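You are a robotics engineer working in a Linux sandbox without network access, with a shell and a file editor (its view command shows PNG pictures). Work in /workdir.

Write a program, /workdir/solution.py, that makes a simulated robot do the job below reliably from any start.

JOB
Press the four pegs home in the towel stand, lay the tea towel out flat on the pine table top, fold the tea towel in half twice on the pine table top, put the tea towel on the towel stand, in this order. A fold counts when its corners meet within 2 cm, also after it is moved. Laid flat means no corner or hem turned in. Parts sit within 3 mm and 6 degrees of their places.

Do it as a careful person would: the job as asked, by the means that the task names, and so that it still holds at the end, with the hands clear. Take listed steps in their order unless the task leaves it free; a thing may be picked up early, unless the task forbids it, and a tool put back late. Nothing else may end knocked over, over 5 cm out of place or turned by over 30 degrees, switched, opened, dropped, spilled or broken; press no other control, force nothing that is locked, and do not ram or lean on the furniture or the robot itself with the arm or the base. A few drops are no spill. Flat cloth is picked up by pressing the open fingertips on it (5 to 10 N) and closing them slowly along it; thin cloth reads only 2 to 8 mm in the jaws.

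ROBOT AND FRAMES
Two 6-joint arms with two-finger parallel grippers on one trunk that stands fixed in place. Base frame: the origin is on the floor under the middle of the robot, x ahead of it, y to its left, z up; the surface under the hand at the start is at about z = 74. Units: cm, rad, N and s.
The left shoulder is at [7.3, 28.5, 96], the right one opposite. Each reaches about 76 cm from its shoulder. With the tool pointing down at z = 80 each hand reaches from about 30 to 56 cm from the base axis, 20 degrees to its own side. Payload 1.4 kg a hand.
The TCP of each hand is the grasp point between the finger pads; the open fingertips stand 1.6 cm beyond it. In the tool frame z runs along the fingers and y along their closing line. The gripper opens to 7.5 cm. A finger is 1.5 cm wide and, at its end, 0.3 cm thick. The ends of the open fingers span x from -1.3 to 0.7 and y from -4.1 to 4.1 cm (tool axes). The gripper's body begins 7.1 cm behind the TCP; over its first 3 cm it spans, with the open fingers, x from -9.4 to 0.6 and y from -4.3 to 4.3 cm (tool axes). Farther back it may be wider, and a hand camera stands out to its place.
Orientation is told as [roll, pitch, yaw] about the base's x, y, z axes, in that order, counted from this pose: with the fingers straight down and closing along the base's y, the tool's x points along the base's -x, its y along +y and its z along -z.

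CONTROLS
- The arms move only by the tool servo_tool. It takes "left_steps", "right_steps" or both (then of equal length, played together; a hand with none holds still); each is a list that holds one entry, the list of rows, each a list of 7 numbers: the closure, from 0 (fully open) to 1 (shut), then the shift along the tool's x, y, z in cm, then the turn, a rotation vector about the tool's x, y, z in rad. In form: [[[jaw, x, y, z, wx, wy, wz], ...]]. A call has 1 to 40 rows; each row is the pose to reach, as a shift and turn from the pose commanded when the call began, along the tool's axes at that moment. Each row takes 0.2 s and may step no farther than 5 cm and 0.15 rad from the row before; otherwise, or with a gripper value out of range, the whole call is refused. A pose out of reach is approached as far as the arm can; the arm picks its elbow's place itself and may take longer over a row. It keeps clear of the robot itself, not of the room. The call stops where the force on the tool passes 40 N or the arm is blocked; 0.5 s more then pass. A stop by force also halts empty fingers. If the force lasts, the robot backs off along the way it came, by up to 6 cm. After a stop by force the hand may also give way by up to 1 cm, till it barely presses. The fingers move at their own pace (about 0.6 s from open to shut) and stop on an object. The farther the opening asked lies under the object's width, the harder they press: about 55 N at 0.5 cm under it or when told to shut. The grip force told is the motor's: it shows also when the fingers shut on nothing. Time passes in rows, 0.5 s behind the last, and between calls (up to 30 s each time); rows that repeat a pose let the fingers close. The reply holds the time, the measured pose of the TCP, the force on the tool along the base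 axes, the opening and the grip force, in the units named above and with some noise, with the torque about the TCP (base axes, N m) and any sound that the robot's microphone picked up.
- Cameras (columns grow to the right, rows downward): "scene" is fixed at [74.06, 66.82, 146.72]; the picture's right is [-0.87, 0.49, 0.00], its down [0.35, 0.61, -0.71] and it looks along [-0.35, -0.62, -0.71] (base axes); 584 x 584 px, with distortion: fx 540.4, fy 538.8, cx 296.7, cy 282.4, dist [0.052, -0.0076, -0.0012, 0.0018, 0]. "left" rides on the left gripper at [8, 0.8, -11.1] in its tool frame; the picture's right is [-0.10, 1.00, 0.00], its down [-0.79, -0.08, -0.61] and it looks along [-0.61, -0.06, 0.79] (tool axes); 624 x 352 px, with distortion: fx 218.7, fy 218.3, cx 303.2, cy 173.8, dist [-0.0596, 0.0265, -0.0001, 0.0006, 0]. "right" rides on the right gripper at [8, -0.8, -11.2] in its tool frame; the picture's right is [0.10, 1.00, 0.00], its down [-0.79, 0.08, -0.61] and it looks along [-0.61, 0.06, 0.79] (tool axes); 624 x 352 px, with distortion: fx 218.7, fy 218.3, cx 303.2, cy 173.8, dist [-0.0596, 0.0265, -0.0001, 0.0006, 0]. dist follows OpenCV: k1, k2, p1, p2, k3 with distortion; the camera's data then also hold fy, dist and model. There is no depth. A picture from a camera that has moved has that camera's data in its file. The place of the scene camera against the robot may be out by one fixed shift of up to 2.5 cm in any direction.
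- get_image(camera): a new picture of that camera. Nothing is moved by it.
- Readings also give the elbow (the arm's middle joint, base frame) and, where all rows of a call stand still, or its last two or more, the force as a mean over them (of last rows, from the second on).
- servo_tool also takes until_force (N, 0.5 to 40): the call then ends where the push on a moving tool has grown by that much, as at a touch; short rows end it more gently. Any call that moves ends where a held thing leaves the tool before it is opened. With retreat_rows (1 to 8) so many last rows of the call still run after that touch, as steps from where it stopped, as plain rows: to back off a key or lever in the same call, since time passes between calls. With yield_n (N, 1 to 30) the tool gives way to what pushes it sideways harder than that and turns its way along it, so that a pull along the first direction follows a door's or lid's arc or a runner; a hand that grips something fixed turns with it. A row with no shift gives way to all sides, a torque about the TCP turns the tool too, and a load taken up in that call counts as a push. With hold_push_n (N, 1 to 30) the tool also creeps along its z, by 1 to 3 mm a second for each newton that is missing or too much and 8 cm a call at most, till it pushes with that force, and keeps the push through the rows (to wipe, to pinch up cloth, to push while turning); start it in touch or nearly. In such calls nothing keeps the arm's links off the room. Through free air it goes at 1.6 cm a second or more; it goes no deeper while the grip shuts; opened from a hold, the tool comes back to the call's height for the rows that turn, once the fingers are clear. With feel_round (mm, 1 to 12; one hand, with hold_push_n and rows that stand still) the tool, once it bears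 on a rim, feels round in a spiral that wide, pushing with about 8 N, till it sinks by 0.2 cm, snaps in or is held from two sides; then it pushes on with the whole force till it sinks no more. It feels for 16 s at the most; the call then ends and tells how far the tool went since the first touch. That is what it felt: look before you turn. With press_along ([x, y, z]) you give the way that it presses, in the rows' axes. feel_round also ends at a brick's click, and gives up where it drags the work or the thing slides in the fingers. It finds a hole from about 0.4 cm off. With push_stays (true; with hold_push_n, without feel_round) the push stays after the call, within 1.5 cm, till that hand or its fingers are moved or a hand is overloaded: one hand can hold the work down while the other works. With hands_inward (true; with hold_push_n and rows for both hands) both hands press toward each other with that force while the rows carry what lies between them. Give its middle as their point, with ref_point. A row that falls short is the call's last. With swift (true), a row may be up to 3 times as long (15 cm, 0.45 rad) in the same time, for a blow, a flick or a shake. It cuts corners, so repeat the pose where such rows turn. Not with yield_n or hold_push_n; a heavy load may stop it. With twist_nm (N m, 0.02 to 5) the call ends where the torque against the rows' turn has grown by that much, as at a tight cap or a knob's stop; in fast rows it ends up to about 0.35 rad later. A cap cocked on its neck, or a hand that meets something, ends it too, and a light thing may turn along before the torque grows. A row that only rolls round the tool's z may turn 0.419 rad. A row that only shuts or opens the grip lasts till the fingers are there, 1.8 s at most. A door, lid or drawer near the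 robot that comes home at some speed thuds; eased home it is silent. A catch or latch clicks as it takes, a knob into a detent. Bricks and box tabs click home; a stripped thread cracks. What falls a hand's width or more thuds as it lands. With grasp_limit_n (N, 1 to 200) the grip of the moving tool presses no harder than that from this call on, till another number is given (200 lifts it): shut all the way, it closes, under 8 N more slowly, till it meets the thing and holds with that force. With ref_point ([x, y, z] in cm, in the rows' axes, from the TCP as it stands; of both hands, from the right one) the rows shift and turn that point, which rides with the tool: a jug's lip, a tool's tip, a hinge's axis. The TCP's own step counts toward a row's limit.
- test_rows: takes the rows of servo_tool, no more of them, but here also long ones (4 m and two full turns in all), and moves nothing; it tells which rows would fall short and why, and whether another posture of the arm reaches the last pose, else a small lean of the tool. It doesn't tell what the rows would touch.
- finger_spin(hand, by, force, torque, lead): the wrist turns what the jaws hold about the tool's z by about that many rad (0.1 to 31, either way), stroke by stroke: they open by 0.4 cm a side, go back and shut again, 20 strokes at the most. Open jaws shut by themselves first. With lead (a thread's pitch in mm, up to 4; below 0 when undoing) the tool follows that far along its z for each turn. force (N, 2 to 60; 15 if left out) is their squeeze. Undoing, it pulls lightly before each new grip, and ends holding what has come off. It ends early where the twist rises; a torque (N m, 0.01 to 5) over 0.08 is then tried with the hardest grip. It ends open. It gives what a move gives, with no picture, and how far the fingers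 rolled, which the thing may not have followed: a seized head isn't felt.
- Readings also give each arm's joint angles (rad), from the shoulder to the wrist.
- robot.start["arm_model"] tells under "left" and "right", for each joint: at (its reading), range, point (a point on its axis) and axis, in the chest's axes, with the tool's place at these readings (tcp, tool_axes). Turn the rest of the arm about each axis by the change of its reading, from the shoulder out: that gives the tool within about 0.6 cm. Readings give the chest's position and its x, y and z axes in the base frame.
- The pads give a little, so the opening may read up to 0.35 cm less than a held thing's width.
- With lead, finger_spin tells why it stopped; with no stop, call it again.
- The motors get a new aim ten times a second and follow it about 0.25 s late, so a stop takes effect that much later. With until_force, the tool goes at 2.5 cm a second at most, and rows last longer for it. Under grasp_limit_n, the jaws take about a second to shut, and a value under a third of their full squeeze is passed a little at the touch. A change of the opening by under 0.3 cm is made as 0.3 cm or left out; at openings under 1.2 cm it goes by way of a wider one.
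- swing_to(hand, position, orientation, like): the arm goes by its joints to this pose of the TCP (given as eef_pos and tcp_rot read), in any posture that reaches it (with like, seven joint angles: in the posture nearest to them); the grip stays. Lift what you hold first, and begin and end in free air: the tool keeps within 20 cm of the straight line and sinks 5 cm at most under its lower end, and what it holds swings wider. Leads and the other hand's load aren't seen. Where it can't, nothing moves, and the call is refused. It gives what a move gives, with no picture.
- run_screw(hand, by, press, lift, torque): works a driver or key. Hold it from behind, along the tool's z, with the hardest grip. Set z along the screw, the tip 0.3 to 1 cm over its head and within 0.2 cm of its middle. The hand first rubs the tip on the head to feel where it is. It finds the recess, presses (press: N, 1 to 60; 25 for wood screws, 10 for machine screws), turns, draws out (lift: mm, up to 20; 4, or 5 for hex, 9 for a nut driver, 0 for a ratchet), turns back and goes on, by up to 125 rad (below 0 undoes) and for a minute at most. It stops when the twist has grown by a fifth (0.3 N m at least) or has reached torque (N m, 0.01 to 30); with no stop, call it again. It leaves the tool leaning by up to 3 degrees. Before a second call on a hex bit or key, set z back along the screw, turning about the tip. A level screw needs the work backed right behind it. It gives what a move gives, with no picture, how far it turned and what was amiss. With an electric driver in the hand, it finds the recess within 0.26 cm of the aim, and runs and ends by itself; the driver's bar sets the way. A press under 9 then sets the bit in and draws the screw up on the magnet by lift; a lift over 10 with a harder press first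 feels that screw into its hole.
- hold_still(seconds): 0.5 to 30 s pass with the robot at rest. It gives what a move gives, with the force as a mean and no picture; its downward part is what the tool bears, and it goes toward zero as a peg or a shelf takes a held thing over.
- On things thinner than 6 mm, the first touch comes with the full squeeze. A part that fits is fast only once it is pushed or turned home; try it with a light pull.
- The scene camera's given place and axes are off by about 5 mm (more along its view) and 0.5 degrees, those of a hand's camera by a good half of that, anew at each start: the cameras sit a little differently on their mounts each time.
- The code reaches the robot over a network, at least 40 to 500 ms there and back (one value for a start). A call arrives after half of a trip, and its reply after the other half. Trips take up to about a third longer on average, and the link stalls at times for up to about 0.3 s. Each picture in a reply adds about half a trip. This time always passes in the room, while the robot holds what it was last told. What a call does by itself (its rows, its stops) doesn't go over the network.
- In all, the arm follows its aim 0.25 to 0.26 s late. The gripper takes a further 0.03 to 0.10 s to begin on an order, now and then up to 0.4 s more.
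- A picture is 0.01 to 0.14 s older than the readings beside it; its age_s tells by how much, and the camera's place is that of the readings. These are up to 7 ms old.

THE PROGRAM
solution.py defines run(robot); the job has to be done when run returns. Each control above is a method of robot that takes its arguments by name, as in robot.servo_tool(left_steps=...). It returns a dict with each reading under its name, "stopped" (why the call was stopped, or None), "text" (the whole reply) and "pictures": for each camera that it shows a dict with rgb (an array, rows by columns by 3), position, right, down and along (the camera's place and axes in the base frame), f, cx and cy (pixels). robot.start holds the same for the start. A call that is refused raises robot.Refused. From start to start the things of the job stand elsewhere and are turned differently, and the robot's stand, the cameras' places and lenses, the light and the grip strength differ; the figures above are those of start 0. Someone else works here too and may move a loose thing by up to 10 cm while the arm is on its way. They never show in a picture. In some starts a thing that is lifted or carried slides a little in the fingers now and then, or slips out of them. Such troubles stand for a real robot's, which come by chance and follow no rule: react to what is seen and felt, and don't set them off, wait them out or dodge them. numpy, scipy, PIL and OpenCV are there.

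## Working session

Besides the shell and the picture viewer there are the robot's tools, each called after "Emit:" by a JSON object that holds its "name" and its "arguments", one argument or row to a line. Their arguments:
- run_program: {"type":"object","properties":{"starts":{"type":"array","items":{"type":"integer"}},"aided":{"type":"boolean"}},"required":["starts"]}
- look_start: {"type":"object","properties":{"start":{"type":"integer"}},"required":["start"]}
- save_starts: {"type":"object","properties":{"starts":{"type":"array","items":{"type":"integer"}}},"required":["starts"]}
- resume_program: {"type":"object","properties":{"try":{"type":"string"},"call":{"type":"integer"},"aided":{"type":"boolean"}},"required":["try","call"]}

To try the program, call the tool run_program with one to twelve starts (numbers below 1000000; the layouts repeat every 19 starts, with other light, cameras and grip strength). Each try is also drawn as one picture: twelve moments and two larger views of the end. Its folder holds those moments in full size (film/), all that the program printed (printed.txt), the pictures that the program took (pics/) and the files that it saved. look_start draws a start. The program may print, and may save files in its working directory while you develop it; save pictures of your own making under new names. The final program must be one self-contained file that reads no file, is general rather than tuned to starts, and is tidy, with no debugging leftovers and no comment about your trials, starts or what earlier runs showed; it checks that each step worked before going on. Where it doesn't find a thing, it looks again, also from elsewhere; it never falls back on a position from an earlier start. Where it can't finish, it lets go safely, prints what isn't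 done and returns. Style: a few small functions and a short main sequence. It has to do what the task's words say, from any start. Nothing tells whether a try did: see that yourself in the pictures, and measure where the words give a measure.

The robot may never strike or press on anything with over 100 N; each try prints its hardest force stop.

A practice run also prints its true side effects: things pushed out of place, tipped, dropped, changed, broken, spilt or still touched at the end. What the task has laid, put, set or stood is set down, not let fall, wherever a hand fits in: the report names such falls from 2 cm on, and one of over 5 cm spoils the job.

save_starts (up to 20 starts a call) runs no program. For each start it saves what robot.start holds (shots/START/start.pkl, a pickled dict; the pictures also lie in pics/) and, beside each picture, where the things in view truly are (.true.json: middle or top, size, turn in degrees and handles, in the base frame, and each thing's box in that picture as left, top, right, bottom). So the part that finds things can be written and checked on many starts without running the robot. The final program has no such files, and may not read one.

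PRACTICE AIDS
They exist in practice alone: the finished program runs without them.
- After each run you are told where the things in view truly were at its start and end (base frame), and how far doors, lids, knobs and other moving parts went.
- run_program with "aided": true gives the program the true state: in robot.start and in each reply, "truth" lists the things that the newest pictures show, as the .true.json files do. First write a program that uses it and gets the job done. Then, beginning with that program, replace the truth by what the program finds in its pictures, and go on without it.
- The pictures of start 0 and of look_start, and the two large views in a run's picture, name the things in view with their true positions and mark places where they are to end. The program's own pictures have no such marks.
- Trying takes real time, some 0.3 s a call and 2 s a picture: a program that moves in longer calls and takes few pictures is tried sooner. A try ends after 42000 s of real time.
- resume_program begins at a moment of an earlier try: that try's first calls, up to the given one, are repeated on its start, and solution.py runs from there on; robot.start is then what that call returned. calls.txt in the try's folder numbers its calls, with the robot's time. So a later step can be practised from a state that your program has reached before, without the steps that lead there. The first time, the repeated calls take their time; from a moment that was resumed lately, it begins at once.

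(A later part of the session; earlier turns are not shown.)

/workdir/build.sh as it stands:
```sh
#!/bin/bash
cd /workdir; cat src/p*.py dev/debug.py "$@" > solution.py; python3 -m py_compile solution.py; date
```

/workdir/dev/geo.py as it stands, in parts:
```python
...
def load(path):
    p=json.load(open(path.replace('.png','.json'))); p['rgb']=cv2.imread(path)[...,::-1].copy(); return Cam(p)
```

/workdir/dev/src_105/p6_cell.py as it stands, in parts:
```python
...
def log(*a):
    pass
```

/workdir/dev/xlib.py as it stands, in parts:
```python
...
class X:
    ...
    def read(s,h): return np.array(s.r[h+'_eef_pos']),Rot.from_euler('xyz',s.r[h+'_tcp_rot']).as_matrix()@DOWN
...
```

```bash
cd /workdir; cat > dev/ly.py <<'E'
exec(open('/workdir/dev/dv.py').read())
T=[]; seen=set()
for f in sorted(glob.glob('/workdir/runs/*_start*/log.txt')):
    t=open(f).read()
    if 'tilt 9' not in t and 'tilt 8' not in t and 'RETRY the peg is not' not in t: continue
    r=f.split('/')[-2]; L=[]
    for g in sorted(glob.glob(f'/workdir/runs/{r}/v*.pkl')):
        d=pickle.load(open(g,'rb'))
        P=[p for p in d['truth'] or [] if p['name']=='pine peg' and 'centre' in p and p.get('tilt',0)>45]
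        if P: L.append((int(g.split('/v')[-1][:3]),g.split('_')[-1][0],P[0]['centre'],P[0].get('yaw')))
    if L: print(r,L[-1][2:],' '.join(f'{a}{b}' for a,b,*_ in L)[:150])
E
python3 dev/ly.py; python3 -c "
import pickle
d=pickle.load(open('/workdir/runs/108_start120/v046_right.pkl','rb')) if 0 else pickle.load(open(sorted(__import__('glob').glob('/workdir/runs/108_start120/v042*'))[0],'rb')); print([p for p in d['truth'] if 'peg' in p['name']][:5])"
```

```text
088_start0 ([42.1, -2.5, 74.9], -49.0) 30r 31s 32l 33r 34r 35r 36r 37r 38r 39r 40s 41l 42l 43l 44r 45r 46r 47r 48r 49r 50r 51r 52r 53r
090_start1 ([38.7, -2.1, 74.9], -127.0) 54l 55r 56r 57r 58r 59r 60r 61s 62l 63l 64l
094_start30 ([50.0, 26.5, 0.9], 70.0) 45l 46r 47r 48r 49r 50r 51r 52r
103_start72 ([37.7, -6.5, 74.9], -46.0) 29r 30r 31r 32r 33r 34r 35s 36l 37l 38l 39r 40s 41l 42l 43l 44r 45s 46l 47l 48l 49r 50s 51l 52l 53l
103_start82 ([43.2, -4.4, 74.9], -117.0) 43l 44r 45r 46r 47r 48r 49r 50r 51s 52l 53l 54l 55r 56r 57r 58r 59r 60r 61r 62r 63r 64r 65r 66r 67r 68r 69r
105_start91 ([40.4, -4.4, 74.9], -139.0) 23l 24s 25l 26l 27s 28l 29l 30l 31l 32s 33l 34l 35s 36l
108_start120 ([47.7, 9.9, 74.9], -7.0) 41l 42l 43r 44r 45r 46r 47r 48r 49s 50l 51l 52l 53l 54l 55l 56l 57l 58l 59l 60r 61r 62r 63r 64r 65l 66r 67r 68r 69r 70r 71l 72r 73r 74r 75r 76r 77l 78
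[{'name': 'pine peg', 'centre': [39.1, 47.4, 77.5], 'size': [1.8, 1.8, 6.0], 'yaw': 4.0, 'tilt': 1, 'foot_top_z': [74.5, 80.5]}, {'name': 'pine peg', 'centre': [63.4, 44.6, 77.5], 'size': [1.8, 1.8, 6.0], 'yaw': -4.0, 'tilt': 1, 'foot_top_z': [74.5, 80.5]}, {'name': 'pine peg', 'centre': [47.7, 9.9, 74.9], 'size': [1.8, 1.8, 6.0], 'yaw': -7.0, 'tilt': 90, 'foot_top_z': [73.6, 76.2]}, {'name': 'pine peg', 'centre': [36.0, -35.1, 77.4], 'size': [1.8, 1.8, 6.0], 'yaw': -89.0, 'tilt': 0, 'foot_top_z': [74.4, 80.4]}, {'name': 'peg tray', 'centre': [35.9, -27.3, 74.6], 'size': [22.0, 9.0, 1.2], 'yaw': -89.0, 'tilt': 0, 'foot_top_z': [74.0, 75.2]}]
```

```bash
cd /workdir; wc -l src/*.py dev/*.py; cat dev/c.sh
```

```text
    79 src/p1_base.py
    93 src/p2_view.py
   114 src/p3_find.py
    81 src/p4_cloth.py
   192 src/p5_arm.py
    91 src/p6_cell.py
   195 src/p7_pegs.py
   441 src/p8_towel.py
    15 src/p9_main.py
     8 dev/aa.py
    12 dev/an.py
     8 dev/an2.py
    18 dev/bc.py
    31 dev/c1.py
    21 dev/c2.py
    24 dev/c3.py
    23 dev/c4.py
    41 dev/c5.py
    72 dev/c6.py
     1 dev/cases.py
    16 dev/ck.py
    57 dev/clib.py
    16 dev/cv.py
    50 dev/debug.py
    13 dev/dj.py
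    27 dev/dv.py
    15 dev/e1.py
     6 dev/e2.py
    18 dev/e3.py
    21 dev/e4.py
    41 dev/e5.py
    40 dev/e6.py
    21 dev/e7.py
    17 dev/e8.py
     7 dev/ed.py
    15 dev/f1.py
    15 dev/f2.py
    24 dev/f3.py
     9 dev/f4.py
    10 dev/fa.py
    16 dev/fl.py
   168 dev/flib.py
     4 dev/g1.py
    28 dev/geo.py
    61 dev/glib.py
    15 dev/h1.py
    10 dev/jump.py
    25 dev/k1.py
    23 dev/k10.py
    11 dev/k11.py
     8 dev/k12.py
    27 dev/k2.py
    41 dev/k3.py
     3 dev/k4.py
    19 dev/k5.py
     3 dev/k6.py
    23 dev/k7.py
    20 dev/k8.py
     3 dev/k9.py
    36 dev/kin.py
   162 dev/klib.py
    15 dev/lay.py
    16 dev/lb.py
    11 dev/ly.py
     7 dev/mk.py
     8 dev/near.py
    12 dev/off.py
     8 dev/pi.py
    15 dev/pi2.py
    24 dev/pk.py
     7 dev/r2.py
    14 dev/r3.py
    13 dev/rl.py
    32 dev/rlib.py
     8 dev/sc.py
    18 dev/sh.py
    19 dev/sheet.py
    82 dev/spy.py
     8 dev/stack.py
    14 dev/su.py
    19 dev/t1.py
    21 dev/t10.py
    13 dev/t11.py
    24 dev/t12.py
     8 dev/t13.py
    11 dev/t14.py
    28 dev/t15.py
    47 dev/t16.py
    13 dev/t17.py
    13 dev/t18.py
     3 dev/t19.py
    16 dev/t2.py
     9 dev/t20.py
     6 dev/t21.py
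     8 dev/t22.py
    15 dev/t23.py
     5 dev/t24.py
     9 dev/t25.py
    19 dev/t26.py
     7 dev/t27.py
    15 dev/t28.py
    18 dev/t29.py
    15 dev/t3.py
    11 dev/t30.py
     8 dev/t31.py
    16 dev/t32.py
    12 dev/t4.py
    11 dev/t41.py
    16 dev/t5.py
    42 dev/t6.py
    18 dev/t7.py
    14 dev/t8.py
     9 dev/t9.py
    16 dev/top.py
    75 dev/track.py
    10 dev/tuck.py
    31 dev/var.py
    21 dev/var0.py
    78 dev/vlib.py
    58 dev/wlib.py
    23 dev/x1.py
    15 dev/x2.py
    12 dev/x3.py
    46 dev/x4.py
    12 dev/x5.py
    85 dev/xlib.py
     9 dev/zc.py
    11 dev/zoom.py
  4036 total
#!/bin/bash
# c.sh ["experiment body"]: build src + diagnostics (+ resume experiment)
cd /workdir
if [ -n "$1" ]; then sed -n '1,/^    return cell/p' dev/clib.py > dev/var.py; printf 'def experiment(robot):\n    %s\n' "$1" >> dev/var.py; ./build.sh dev/spy.py dev/var.py; else ./build.sh dev/spy.py; fi
```

```bash
cd /workdir; cat src/p1_base.py src/p2_view.py src/p3_find.py
```

```text
"""Pegs into the towel stand, tea towel laid flat, folded twice and put on the stand."""
import contextlib
import copy
import itertools
import re
from functools import partial, reduce

import cv2
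import numpy as np
from scipy.optimize import least_squares
from scipy.spatial.transform import Rotation

TABLE = 74.0
BOARD = TABLE + 1.7
BOARD_HALF, HOLE_HALF, HOLE_RADIUS = 14.0, 12.25, 0.92
PEG_LENGTH, PEG_RADIUS = 6.0, 0.9
TOWEL_LENGTH, TOWEL_WIDTH = 40.0, 34.0
TRAY = np.array([[4.5, 11, 0], [-4.5, 11, 0], [-4.5, -11, 0], [4.5, -11, 0]])
UP = np.array([0.0, 0.0, 1.0])
DOWN = np.diag([-1.0, 1.0, -1.0])
RANDOM = np.random.default_rng(0)


class Trouble(Exception):
    """A step could not be done."""


# ---------------------------------------------------------------- geometry

def rot(vector):
    return Rotation.from_rotvec(np.array(vector, float)).as_matrix()


def rotvec(matrix):
    return Rotation.from_matrix(matrix).as_rotvec()


def norm(vector):
    return np.linalg.norm(vector, axis=-1)


def unit(vector):
    return vector / (norm(vector)[..., None] + 1e-9)


def at(point, z):
    return np.array([point[0], point[1], z], float)


def way(degrees):
    """The level direction with this heading."""
    angle = np.radians(degrees)
    return np.stack([np.cos(angle), np.sin(angle), 0 * angle], -1)


def heading(vector):
    return np.degrees(np.arctan2(vector[1], vector[0]))


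def motion(pivot, vector):
    """The turn by a rotation vector about pivot, as a 4 x 4 matrix."""
    matrix = np.eye(4)
    matrix[:3, :3] = rot(vector)
    matrix[:3, 3] = pivot - matrix[:3, :3] @ pivot
    return matrix


def moved(matrix, point, axes):
    return matrix[:3, :3] @ point + matrix[:3, 3], matrix[:3, :3] @ axes


def lean(towards, degrees):
    """The turn that swings downward fingers towards a heading."""
    return rot(way(towards - 90.0) * np.radians(degrees))


def hand(facing):
    """Fingers straight down, the hand's camera looking towards this heading."""
    return rot(UP * np.radians(facing)) @ DOWN


# ---------------------------------------------------------------- pictures

class View:
    """A picture with the place of its camera."""

    def __init__(self, picture):
        self.rgb = picture["rgb"].astype(np.float32)
        self.eye = np.array(picture["position"], float)
        self.axes = np.array([picture[k] for k in ("right", "down", "along")], float)
        self.focal, self.middle = np.array([picture["f"], picture["fy"]]), np.array([picture["cx"], picture["cy"]])
        self.dist = picture["dist"]
        self.hidden = np.zeros(self.rgb.shape[:2], np.uint8)

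    def corrected(self, error, shift=0.0):
        view, (eye, axes) = copy.copy(self), moved(error, self.eye, self.axes.T)
        view.eye, view.axes = eye + shift, axes.T
        return view

    def project(self, points):
        local = (np.asarray(points) - self.eye) @ self.axes.T
        depth = np.maximum(local[..., 2], 1e-3)
        x, y = np.clip(local[..., 0] / depth, -3, 3), np.clip(local[..., 1] / depth, -3, 3)
        k1, k2, p1, p2, k3 = self.dist
        r2 = np.minimum(x * x + y * y, 3.5)
        gain = 1 + r2 * (k1 + r2 * (k2 + r2 * k3))
        u = x * gain + 2 * p1 * x * y + p2 * (r2 + 2 * x * x)
        v = y * gain + 2 * p2 * x * y + p1 * (r2 + 2 * y * y)
        return np.stack([u, v], -1) * self.focal + self.middle

    def slide(self, points, z):
        """The points moved along their lines of sight to the height z."""
        rays = np.asarray(points) - self.eye
        return self.eye + rays * (z - self.eye[2]) / rays[..., 2:]

    def hide(self, points, margin=7):
        """Marks the convex hull of the points as not to be looked at."""
        hull = cv2.convexHull(np.round(self.project(points)).astype(np.int32))
        cv2.fillConvexPoly(self.hidden, hull, 1)
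        cv2.polylines(self.hidden, [hull], True, 1, margin)

    def tones(self, blur):
        """The blurred colours over the brightness around them; not a number where hidden."""
        around = cv2.blur(cv2.blur(self.rgb.mean(2), (31, 31)), (31, 31)) + 20
        tones = cv2.GaussianBlur(self.rgb, (0, 0), blur) / around[..., None]
        tones[self.hidden > 0] = np.nan
        return tones


def sample(image, pixels):
    pixels = pixels.astype(np.float32)
    return cv2.remap(image, pixels[..., 0], pixels[..., 1], cv2.INTER_LINEAR, borderValue=(np.nan,) * 4)


def edge_merit(view, outlines, merit, blur):
    """How well each point of each convex outline lies on an edge; merit judges the tones inside and outside."""
    pixels, tones = view.project(outlines), view.tones(blur)
    outward = unit(np.gradient(pixels, axis=1)[..., ::-1] * [1, -1])
    sense = np.sign(((pixels - pixels.mean(1, keepdims=True)) * outward).sum((1, 2)))
    outward *= 1.4 * blur * sense[:, None, None]
    return np.nan_to_num(merit(sample(tones, pixels - outward), sample(tones, pixels + outward)))


def fit(view, outline, merit, guess, spread, blur=2.0, count=3000):
    """Searches guess +- spread for the values whose outline lies best on edges. Gives them and their merit."""
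    guess, spread = np.array(guess, float), np.array(spread, float)
    tries = guess + spread * RANDOM.uniform(-1, 1, (count, len(guess)))
    for width in np.geomspace(blur, 0.8, 9):
        merits = edge_merit(view, outline(tries), merit, width).mean(1)
        best = tries[np.argsort(-merits)[:24]]
        pick = RANDOM.integers(0, len(best), (3, 600))
        tries = best[pick[0] // 2] + 0.6 * (best[pick[1]] - best[pick[2]])
        tries += 0.008 * width * spread * RANDOM.normal(size=tries.shape)
        tries = np.clip(np.r_[best, tries], guess - spread, guess + spread)
    note(view, outline(best[:1])[0], merits.max(), best[0])
    return best[0], merits.max()


def black_inside(inside, outside):
    return np.tanh(np.maximum(0.8 - inside.sum(-1) / (outside.sum(-1) + 1e-3), 0) / 0.3)


def browner_inside(inside, outside):
    return np.tanh((outside - inside) @ [-0.1, 0.6, 0.5] / 0.2)


def any_edge(inside, outside):
    return np.tanh(norm(outside - inside) / 0.4)


def note(*a):
    pass


# ---------------------------------------------------------------- finding the stand and the pegs

def square(stand, half, z):
    """The corners of a square about the middle of a stand, which is given as x, y and heading."""
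    return at(stand, z) + half * np.sqrt(2) * way(stand[2] + 45 + 90 * np.arange(4.0))


def on_board(values, points):
    """Points given about the middle of a board's top, for each row of values: x, y, z, heading and two tilts."""
    axes = Rotation.from_euler("zxy", values[:, 3:], degrees=True).as_matrix()
    return values[:, None, :3] + points @ axes.swapaxes(1, 2)


def fit_board(view, tilt):
    """The place of the stand's board as a view shows it, seemingly tilted by up to tilt; or None."""
    out = way(np.repeat(90 * np.arange(4.0), 14))
    rim = BOARD_HALF * out + np.tile(np.linspace(-1, 1, 14), 4)[:, None] * (BOARD_HALF - 0.7) * np.cross(UP, out)

    def outline(v):
        top = on_board(v, rim)
        facing = ((view.eye - top) * (on_board(v, rim + out) - top)).sum(-1) > 0
        return top - (BOARD - TABLE) * facing[..., None] * UP

    found, _ = fit(view, outline, browner_inside, [54, 32, BOARD, 0, 0, 0], [17, 24, 0, 47, 0, 0], blur=6, count=9000)
    for blur in (4, 2):
        found, merit = fit(view, outline, browner_inside, found, [2.5, 2.5, 3, 5, tilt, tilt], blur)
    return found if merit > 0.4 else None


def find_stand(view):
    """The stand's x, y and heading, or None."""
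    found = fit_board(view, 0)
    return None if found is None else np.r_[view.slide(found[:3], BOARD)[:2], found[3]]


def find_hole(view, guess, spread, least=0.45):
    """The middle of a hole near guess and at its height, or None."""
    rim = guess + HOLE_RADIUS * way(np.arange(0, 360, 10.0))
    shift, merit = fit(view, lambda v: rim + v[:, None], black_inside, [0, 0, 0], [spread, spread, 0], blur=1.5)
    return guess + shift if merit > least else None


def peg_outline(eye, middles, axes):
    """Outlines of pegs with these middles and directions."""
    axes = np.broadcast_to(unit(axes), middles.shape)
    side = PEG_RADIUS * unit(np.cross(axes, eye - middles))
    near, half = np.cross(side, axes), PEG_LENGTH / 2 - 0.05
    level = ((eye - middles) * axes).sum(1)[:, None]
    angles = np.linspace(0.25, np.pi - 0.25, 9)[:, None, None]
    run = np.linspace(0.4 - half, half - 0.4, 11)[:, None, None]
    parts = []
    for end in (1, -1):
        bulge = end * np.sign(level + end * half) * near
        parts += [end * (side * np.cos(angles) - half * axes) + bulge * np.sin(angles), end * (run * axes - side)]
    return middles[:, None] + np.concatenate(parts).swapaxes(0, 1)


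def peg_edge(inside, outside):
    """An edge with bare wood inside it."""
    red, green, blue = np.moveaxis(inside / (inside.sum(-1, keepdims=True) + 0.1), -1, 0)
    return any_edge(inside, outside) * np.clip((red - blue) / 0.06, 0, 1) * np.clip((0.2 - red + green) / 0.05, 0, 1)


def find_standing_peg(view, foot, spread, count=3000, least=0.3):
    """The foot of an upright peg within spread of foot and at its height, or None."""
    def outline(v):
        return peg_outline(view.eye, v, UP)

    rise = PEG_LENGTH / 2 * UP
    middle, _ = fit(view, outline, peg_edge, foot + rise, at(spread * np.ones(2), 0), count=count)
    middle, merit = fit(view, outline, peg_edge, middle, [0.6, 0.6, 0.6], blur=1.2, count=1000)
    return at(middle, foot[2]) if merit > least else None


def find_foot(view, foot):
    """Where the foot of the upright peg in the fingers shows, near the given place; that place if it doesn't."""
    rim = np.roll(peg_outline(view.eye, (foot + PEG_LENGTH / 2 * UP)[None], UP)[0], 2, axis=0)[:13]
    shift, merit = fit(view, lambda v: rim + v[:, None], any_edge, [0, 0, 0], [0.7, 0.7, 0], blur=1.5, count=1000)
    return foot + shift if merit > 0.2 else foot


def find_miss(view, foot, hole):
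    """The way from a peg's foot on the board to the hole under it, by the black crescent beside the foot."""
    away = unit(at(foot - view.eye, 0))
    axes, patch = np.array([away, np.cross(UP, away)]), np.float32([[3, 3], [3, -3], [-3, -3], [-3, 3]])
    corners = view.project(foot + patch @ axes).astype(np.float32)
    grid = np.stack(np.meshgrid(*map(np.arange, corners.min(0).round(), corners.max(0))), -1).astype(np.float32)
    u, v = np.moveaxis(cv2.perspectiveTransform(grid, cv2.getPerspectiveTransform(corners, patch)), -1, 0).astype(float)
    guess, distance = axes @ (hole - foot), away @ (foot - view.eye)
    used = ((np.hypot(u - guess[0], v - guess[1]) < 1.45) | (np.hypot(u, v) < 1.3)) & (u < 0.7)
    grey = sample(view.rgb.mean(2), grid)[used]
    grey, shade = grey / np.median(grey), np.exp(-(v / 0.7) ** 2)

    def drawn(edge, blur):
        return cv2.GaussianBlur(np.clip(0.5 - edge / (np.hypot(*np.gradient(edge)) + 1e-6), 0, 1), (0, 0), blur)

    def misfit(x):
        du, dv = u - x[0], v - x[1]
        peg_rim = np.hypot(np.minimum(du, 0), dv) - PEG_RADIUS * (1 + np.maximum(du, 0) / distance)
        peg = drawn(peg_rim, x[4])
        board = 1 - drawn(np.minimum(peg_rim, np.hypot(du - x[2], dv - x[3]) - HOLE_RADIUS), x[4])
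        tones = [peg * k for k in (1, v, v * v, shade)] + [board * k for k in (1, u, v, v * v, shade, u * shade)]
        tones, rest = np.stack(tones, -1)[used], grey - 0.13 * (1 - board - peg)[used]
        return np.r_[tones @ np.linalg.lstsq(tones, rest, rcond=None)[0] - rest, 2 * x[:2], 2 * (x[4] - 0.8)]

    bounds = [-1, -1, -3, -3, 0.4], [1, 1, 3, 3, 1.5]
    best = min((least_squares(misfit, [0, 0, *np.clip(start, -2, 2), 0.8], bounds=bounds, loss="soft_l1", f_scale=0.1,
                              x_scale=0.1, max_nfev=25) for start in (guess, [-0.3, 0.3], [-0.3, -0.3])),
               key=lambda result: result.cost)
    chamfer = 0.17 * min(distance / (view.eye - foot)[2], 1.6)
    log('   fit', best.x, best.cost)
    return (best.x[2:4] + [chamfer, 0]) @ axes
```

```bash
cd /workdir; cat src/p4_cloth.py src/p5_arm.py src/p6_cell.py
```

```text
# ---------------------------------------------------------------- finding the towel and room to fold it

def redness(view, points):
    """How much redder than the rest of the view it is at these points; not a number where they aren't seen."""
    red, green, blue = np.moveaxis(cv2.GaussianBlur(view.rgb, (0, 0), 0.6) + 12, -1, 0)
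    image = np.where(view.hidden, np.nan, np.log(red * blue / green ** 2))
    washed_out = (red > 257) & (green < 200)
    return sample((image - np.nanpercentile(image, 30)) * (1 + 0.8 * np.float32(washed_out)), view.project(points))


def towel_rim(views, middle, half, pitch):
    """The outline of the largest red patch within half of middle and at its height, and which points of it are sure.

    Later views fill in what the first one doesn't show."""
    steps = np.arange(-half, half, pitch)
    grid = middle + np.stack([*np.meshgrid(steps, steps), np.zeros((len(steps), len(steps)))], -1)
    red = reduce(lambda old, new: np.where(np.isnan(old), new, old), [redness(view, grid) for view in views])
    stripes = cv2.getStructuringElement(cv2.MORPH_ELLIPSE, (int(3.8 / pitch) | 1,) * 2)
    limit = max(0.5 * np.median(np.append(red[red > 0.3], 0.3)), 0.24)
    mask = cv2.morphologyEx(cv2.medianBlur(np.uint8(red > limit), 3), cv2.MORPH_CLOSE, stripes)
    patches = cv2.findContours(mask, cv2.RETR_EXTERNAL, cv2.CHAIN_APPROX_NONE)[0]
    columns, rows = max(patches, key=cv2.contourArea, default=np.zeros((0, 1, 2), int))[:, 0].T
    unseen = cv2.dilate(np.uint8(np.isnan(red)), np.ones((7, 7)), borderValue=1)
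    return grid[rows, columns], unseen[rows, columns] == 0


def matched(view, first, z):
    """The view pitched a little, so that the towel shows in it where it does in the first one."""
    grid = np.array([[(x, y, z) for x in range(30, 110)] for y in range(-45, 45)], float)
    red = np.minimum(redness(first, grid), 0.5)
    views = [view.corrected(motion(view.eye, angle * view.axes[0])) for angle in np.linspace(-0.06, 0.06, 17)]
    misfits = [np.nan_to_num(abs(np.minimum(redness(view, grid), 0.5) - red), nan=0.05).mean() for view in views]
    return views[np.argmin(misfits)]


def find_towel(views, z):
    """The towel's corners, anticlockwise from the near left one, and the area it covers; or None."""
    rim, sure = towel_rim(views, np.array([62, 0, z]), 58, 0.2)
    if len(rim) < 200 or not sure.all():
        return None
    corners = rim[(rim @ way(135 + 90 * np.arange(4)).T).argmax(0)]
    for k in 3 * [0, 1, 2, 3]:
        corners[k] = rim[(rim @ np.cross(corners[k - 3] - corners[k - 1], UP)).argmax()]
    nearest = np.argmin((corners + np.roll(corners, -1, 0))[:, 0])
    return np.roll(corners, -nearest, 0), cv2.contourArea(np.float32(rim[:, :2]))


def find_corner(view, guess, inward, spread=4.0):
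    """The tip of a corner within spread of guess and at its height, with the cloth lying towards inward; or None."""
    rim, sure = towel_rim([view], guess, spread + 8, 0.08)
    depths = np.where(norm(rim - guess) < spread + 0.5, rim @ way(inward), np.inf)
    if not np.isfinite(depths).any():
        return None
    close = norm(rim - rim[depths.argmin()]) < 1
    tip = rim[close & (depths < depths.min() + 0.2)].mean(0)
    return tip if sure[close].all() and norm(tip - guess) < spread else None


def corner_heading(view, tip, guess):
    """The heading from a corner's tip into the cloth, midway between its hems."""
    spokes = towel_rim([view], tip, 10, 0.08)[0] - tip
    angles = (heading(spokes[abs(norm(spokes) - 3.2) < 0.6].T) - guess + 180) % 360 - 180
    return guess + (np.percentile(angles, [20, 80]).mean() if len(angles) else 0)


def find_tray(view):
    """The corners of the empty tray, or None."""
    rim = np.concatenate([np.linspace(a, b, 14)[1:-1] for a, b in zip(TRAY, np.roll(TRAY, -1, 0))])
    found, merit = fit(view, lambda v: on_board(v, rim), black_inside, [40, -27, TABLE + 1, 0, 0, 0],
                       [10, 15, 0, 25, 0, 0], blur=5, count=9000)
    return on_board(found[None], TRAY)[0] if merit > 0.2 else None


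def find_edge(view, guess, inward, spread):
    """The point across from guess on the table's edge, with the table lying towards inward; or None."""
    line = at(guess, TABLE) + np.r_[np.arange(-12, 13)[:, None] * way(inward + 90), [60 * way(inward)]]
    found, merit = fit(view, lambda v: line + v[:, None] * way(inward),
                       lambda inside, outside: black_inside(outside, inside), [0], [spread], count=200)
    return at(guess, TABLE) + (found[0] + 0.2) * way(inward) if merit > 0.25 else None


# ---------------------------------------------------------------- the arms

FINGER, OPENING = 1.6, 7.5
STIFFNESS = 1900.0, 7800.0, 7800.0


class Arm:
    """One arm. A pose is a pair of the TCP's place and the tool's axes, corrected for the wrist's measured twist."""

    def __init__(self, robot, side):
        self.robot, self.side, self.state = robot, side, robot.start
        self.root = at(robot.start["arm_model"][side]["point"][0], robot.start["chest position"][2])
        self.twist, self.jaw = np.zeros(3), float(self.width() < 7)
        self.command, self.adrift, self.sounds = self.reading(), False, ""

    def width(self):
        return self.state[self.side + "_gripper_width"]

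    def reading(self):
        turn = Rotation.from_euler("xyz", self.state[self.side + "_tcp_rot"]).as_matrix() @ DOWN
        return np.array(self.state[self.side + "_eef_pos"], float), turn

    def joints(self, point, turn):
        """For a pose: the places of shoulder, wrist and hub, and the axes of the two joints between the last two."""
        hub = point - 16.55 * turn[:, 2] - 4.4 * turn[:, 0]
        out = unit(at(hub - self.root, 0))
        across = np.cross(UP, out)
        down = unit(turn[:, 2] - across * (turn[:, 2] @ across))
        return self.root + 2 * out, hub - 7.4 * down, hub, across, np.cross(across, down)

    def reaches(self, point, turn, margin=1.5):
        point, turn = self.as_read(point, turn)
        shoulder, wrist, hub, across, back = self.joints(point, turn)
        span, out = min(norm(wrist - shoulder), 51.5), np.cross(across, UP)
        forearm = np.arctan2((wrist - shoulder)[2], (wrist - shoulder) @ out) - np.arccos((span - 62 / span) / 50.4)
        pitch = np.arctan2((hub - wrist) @ out, (wrist - hub)[2])
        return span < 51.45 - margin and forearm - pitch < 0.17 and back @ turn[:, 0] > np.cos(2.0)

    def error(self, point, turn, twist):
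        """What takes a pose as read to the true one if the wrist's joints are off by twist.

        The readings are right in place, though not in angle, for fingers that point straight down ahead."""
        def bend(point, turn):
            _, wrist, hub, across, back = self.joints(point, turn)
            return motion(wrist, twist[1] * across) @ motion(hub, twist[0] * back + twist[2] * turn[:, 2])

        ahead, error = self.root + [35, 0, -15], bend(point, turn)
        error[:3, 3] += ahead - moved(bend(ahead, DOWN), ahead, DOWN)[0]
        return error

    def as_true(self, point, turn):
        return moved(self.error(point, turn, self.twist), point, turn)

    def as_read(self, point, turn):
        pose = point, turn
        for _ in range(2):
            pose = moved(np.linalg.inv(self.error(*pose, self.twist)), point, turn)
        return pose

    def pose(self):
        return self.as_true(*self.reading())

    def tip(self):
        point, turn = self.pose()
        return point + FINGER * turn[:, 2]

    def goal(self):
        return self.as_true(*self.command)

    def outward(self, point, tilt):
        """The pose at point whose fingers lean away from the shoulder by tilt."""
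        facing = heading(np.asarray(point) - self.root)
        return np.array(point, float), lean(facing, tilt) @ hand(facing)

    def least_tilt(self, point, least=5):
        return next((tilt for tilt in range(least, 60, 2)
                     if self.reaches(*self.outward(point, tilt), np.interp(tilt, [30, 40], [2.6, 1.5]))), 60)

    def placed(self, tip, turn, towards=None, margins=(2.5, 1.0)):
        """The pose with the fingertips at tip, turned so but leaning as much as the reach asks for."""
        towards = heading(tip - self.root) if towards is None else towards
        for margin, tilt in itertools.product(margins, sorted(range(-30, 70, 2), key=abs)):
            if self.reaches(*tip_at(tip, lean(towards, tilt) @ turn), margin):
                return tip_at(tip, lean(towards, tilt) @ turn)
        return tip_at(tip, turn)

    def can_take(self, *poses):
        """Whether the arm gets through these poses without meeting the robot."""
        rows = copy.copy(self).rows(poses, [])
        return "would fall short" not in self.robot.test_rows(**{self.side + "_steps": rows})["text"]

    def pressing(self, point, turn, force):
        """The pose to command so that the soft joints press straight down with force at this pose."""
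        shoulder, wrist = self.joints(point, turn)[:2]
        pose = point, turn
        for pivot, stiffness in zip((wrist, self.state[self.side + "_elbow"], shoulder), STIFFNESS):
            pose = moved(motion(pivot, np.cross(point - pivot, -force * UP) / stiffness), *pose)
        return pose

    def rows(self, poses, jaws):
        (origin, axes), rows = self.command, []
        for k, pose in enumerate(poses):
            point, turn = self.command = self.as_read(*pose)
            self.jaw = jaws[k] if k < len(jaws) else self.jaw
            rows.append([self.jaw, *(axes.T @ (point - origin)), *rotvec(axes.T @ turn)])
        return [rows]

    def move(self, *poses, **options):
        move({self: poses}, **options)

    def grip(self, jaw):
        self.move(self.goal(), jaw=jaw)

    def shift(self, vector, **options):
        point, turn = self.goal()
        self.move((point + vector, turn), **options)

    def anchor(self):
        """In free air: makes the commanded pose known again after a call that was cut short."""
        if self.adrift:
            point, turn = self.command
            with contextlib.suppress(self.robot.Refused):
                self.state = self.robot.swing_to(
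                    hand=self.side, position=list(point), like=self.state[self.side + "_joint angles"],
                    orientation=list(Rotation.from_matrix(turn @ DOWN).as_euler("xyz")))
                self.adrift = False

    def look(self):
        self.state = self.robot.hold_still(seconds=0.5)
        view = View(self.robot.get_image(camera=self.side)["pictures"][self.side])
        point, turn = self.reading()
        parts = [itertools.product((-9, -0.2), (-5.3, 5.3), (-7, -10))]
        for side in (-1, 1):
            inner = side * self.width() / 2
            parts.append([*itertools.product((-1.3, 0.8), (inner, inner + side * 0.4), [1.8]),
                          *itertools.product((-4, 0.8), (inner, inner + side * 2.6), [-6]),
                          *itertools.product((-9, 0.5), (inner - side * 2, inner + side * 2.6), [-7.5])])
        for part in parts:
            view.hide(point + np.array(list(part)) @ turn.T)
        self.view = view.corrected(self.error(point, turn, self.twist))
        return self.view


def play(paths, jaws=None, **options):
    """Runs one row for each pose of each arm's path, with the jaws listed for it. Gives the rows left, and why."""
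    count = max(map(len, paths.values()))
    for first in range(0, count, 40):
        steps = {arm.side + "_steps": arm.rows(path[first:first + 40], (jaws or {}).get(arm, [])[first:])
                 for arm, path in paths.items()}
        reply = next(iter(paths)).robot.servo_tool(**steps, **options)
        for arm in paths:
            arm.state = reply
            arm.sounds += reply.get("heard") or ""
        why = reply["stopped"] or next((f"{key}: {reply[key]}" for key in reply if "out of reach" in key), None)
        if why:
            for arm in paths:
                arm.command, arm.adrift = arm.reading(), True
            row = re.search(r"row (\d+)", why)
            return max(count - first - int(row[1] if row else 1), 1), why
    return 0, None


def tip_at(tip, turn):
    return tip - FINGER * turn[:, 2], turn


def between(first, last, share):
    return first[0] + share * (last[0] - first[0]), first[1] @ rot(share * rotvec(first[1].T @ last[1]))


def move(stations, jaw=None, step=4.0, rest=1, patience=3):
    """Takes the arms together through their lists of poses, in straight lines; goes on after a harmless stop."""
    paths = {arm: [arm.goal()] for arm in stations}
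    for poses in zip(*stations.values()):
        legs = [(path[-1], pose) for path, pose in zip(paths.values(), poses)]
        count = 1 + int(max(max(norm(b[0] - a[0]) / step, norm(rotvec(a[1].T @ b[1])) / 0.13) for a, b in legs))
        for path, leg in zip(paths.values(), legs):
            path += [between(*leg, (i + 1) / count) for i in range(count)]
    left, why = play({arm: path[1:] + path[-1:] * rest for arm, path in paths.items()},
                     None if jaw is None else {arm: [jaw] for arm in paths})
    if why and max(norm(arm.goal()[0] - path[-1][0]) for arm, path in paths.items()) + 2 * ("reach" not in why) > 1:
        patience -= 1 if "reach" in why or "left the tool" in why else 2
        if patience < 0:
            raise Trouble(why)
        move({arm: path[-max(left - rest, 1):] for arm, path in paths.items()}, None, step + 0.1, rest, patience)


def together(*stations, **options):
    """Moves the arms through stations that each give a pose for every arm."""
    move({arm: [station[arm] for station in stations] for arm in stations[0]}, **options)


# ---------------------------------------------------------------- the workplace

class Cell:
    """Both arms, the scene camera and what is known of the stand."""

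    def __init__(self, robot):
        self.robot, self.left, self.right = robot, Arm(robot, "left"), Arm(robot, "right")
        self.scene_error, self.stand = (np.eye(4), np.zeros(3)), None

    def scene(self):
        return View(self.robot.get_image(camera="scene")["pictures"]["scene"]).corrected(*self.scene_error)

    def park(self, *arms, jaw=None):
        move({arm: [arm.outward(at([29, 0.85 * arm.root[1]], 99), 10)] for arm in arms}, jaw)
        for arm in arms:
            arm.anchor()

    def make_way(self, arm):
        """Takes an arm out to its side, so that the other one can work in the middle."""
        arm.move(arm.outward(at([32, 1.3 * arm.root[1]], 96), 5))
        arm.anchor()

    def stand_views(self):
        yield self.scene()
        for place, tilt in (([30, 26, 104], 20), ([36, 42, 106], 25), ([38, 14, 102], 20)):
            self.left.move(self.left.outward(place, tilt))
            yield self.left.look()

    def locate_stand(self):
        for view in self.stand_views():
            self.stand = find_stand(view)
            if self.stand is not None:
                return self.stand
        raise Trouble("the stand is not to be seen")


def sight_holes(view, tilt):
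    board = fit_board(view, tilt)
    guesses = [] if board is None else on_board(board[None], square([0, 0, 0], HOLE_HALF, 0))[0]
    holes = [find_hole(view, guess, 1.6, least=0.25) for guess in guesses]
    return np.array([hole for hole in holes if hole is not None]).reshape(-1, 3)


def solve_mounts(stand, sightings):
    """Fits the stand, a twist for each of the three cameras and a shift for each picture to the holes seen."""
    def misses(values):
        holes = square(values[:3], HOLE_HALF, BOARD)
        twists, shifts = values[3:12].reshape(3, 3), values[12:].reshape(-1, 3)
        errors = [twists / [[0.008], [0.07], [0.07]]]
        for (camera, error, view, seen), shift in zip(sightings, shifts):
            nearest = holes[norm(seen[:, None] - square(stand, HOLE_HALF, BOARD)).argmin(1)]
            errors += [(view.corrected(error(twists[camera]), shift).project(nearest) - view.project(seen)) / 0.5,
                       shift / (0.3 if camera else 1.5)]
        return np.concatenate([np.ravel(error) for error in errors])

    result = least_squares(misses, np.r_[stand, np.zeros(9 + 3 * len(sightings))], loss="soft_l1", x_scale="jac")
    log('shifts', result.x[15:])
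    return result.x[:3], result.x[3:12].reshape(3, 3), result.x[12:15], result.cost


def calibrate(cell):
    """Measures from the stand's holes how the scene camera and the wrists truly sit."""
    left, right = cell.left, cell.right
    for veer in (0, -14, 14):
        cell.park(left, right, jaw=1.0)
        stand, sightings = cell.locate_stand(), []
        for arm, place, tilt in ((right, [35, stand[1] - 32, 100], 32), (right, [42, stand[1] - 29, 94], 42),
                                 (left, [30, stand[1] - 9, 101], 17), (left, [35, stand[1] + 10, 97], 20)):
            if arm is left:
                cell.park(right)
            facing = heading(at(stand, 0) - place) + veer
            arm.move((np.array(place), lean(facing, tilt) @ hand(facing)))
            view = arm.look()
            sightings.append((1 + (arm is right), partial(arm.error, *arm.reading()), view, sight_holes(view, 8)))
        cell.park(left)
        view = cell.scene()
        sightings.insert(0, (0, partial(motion, view.eye), view, sight_holes(view, 0)))
        stand, twists, shift, cost = solve_mounts(stand, sightings)
        counts = [len(sighting[3]) for sighting in sightings]
        log("calibration", stand, np.degrees(twists), shift, cost, counts, truth('towel stand')[:1] and truth('towel stand')[0]['centre'])
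        if cost < 45 and min(sum(counts[1:3]), sum(counts[3:])) >= 5:
            cell.stand, cell.scene_error = stand, (motion(view.eye, twists[0]), shift)
            left.twist, right.twist = twists[1:]
            return
    raise Trouble("the cameras could not be matched to the stand")


def log(*a):
    pass
```

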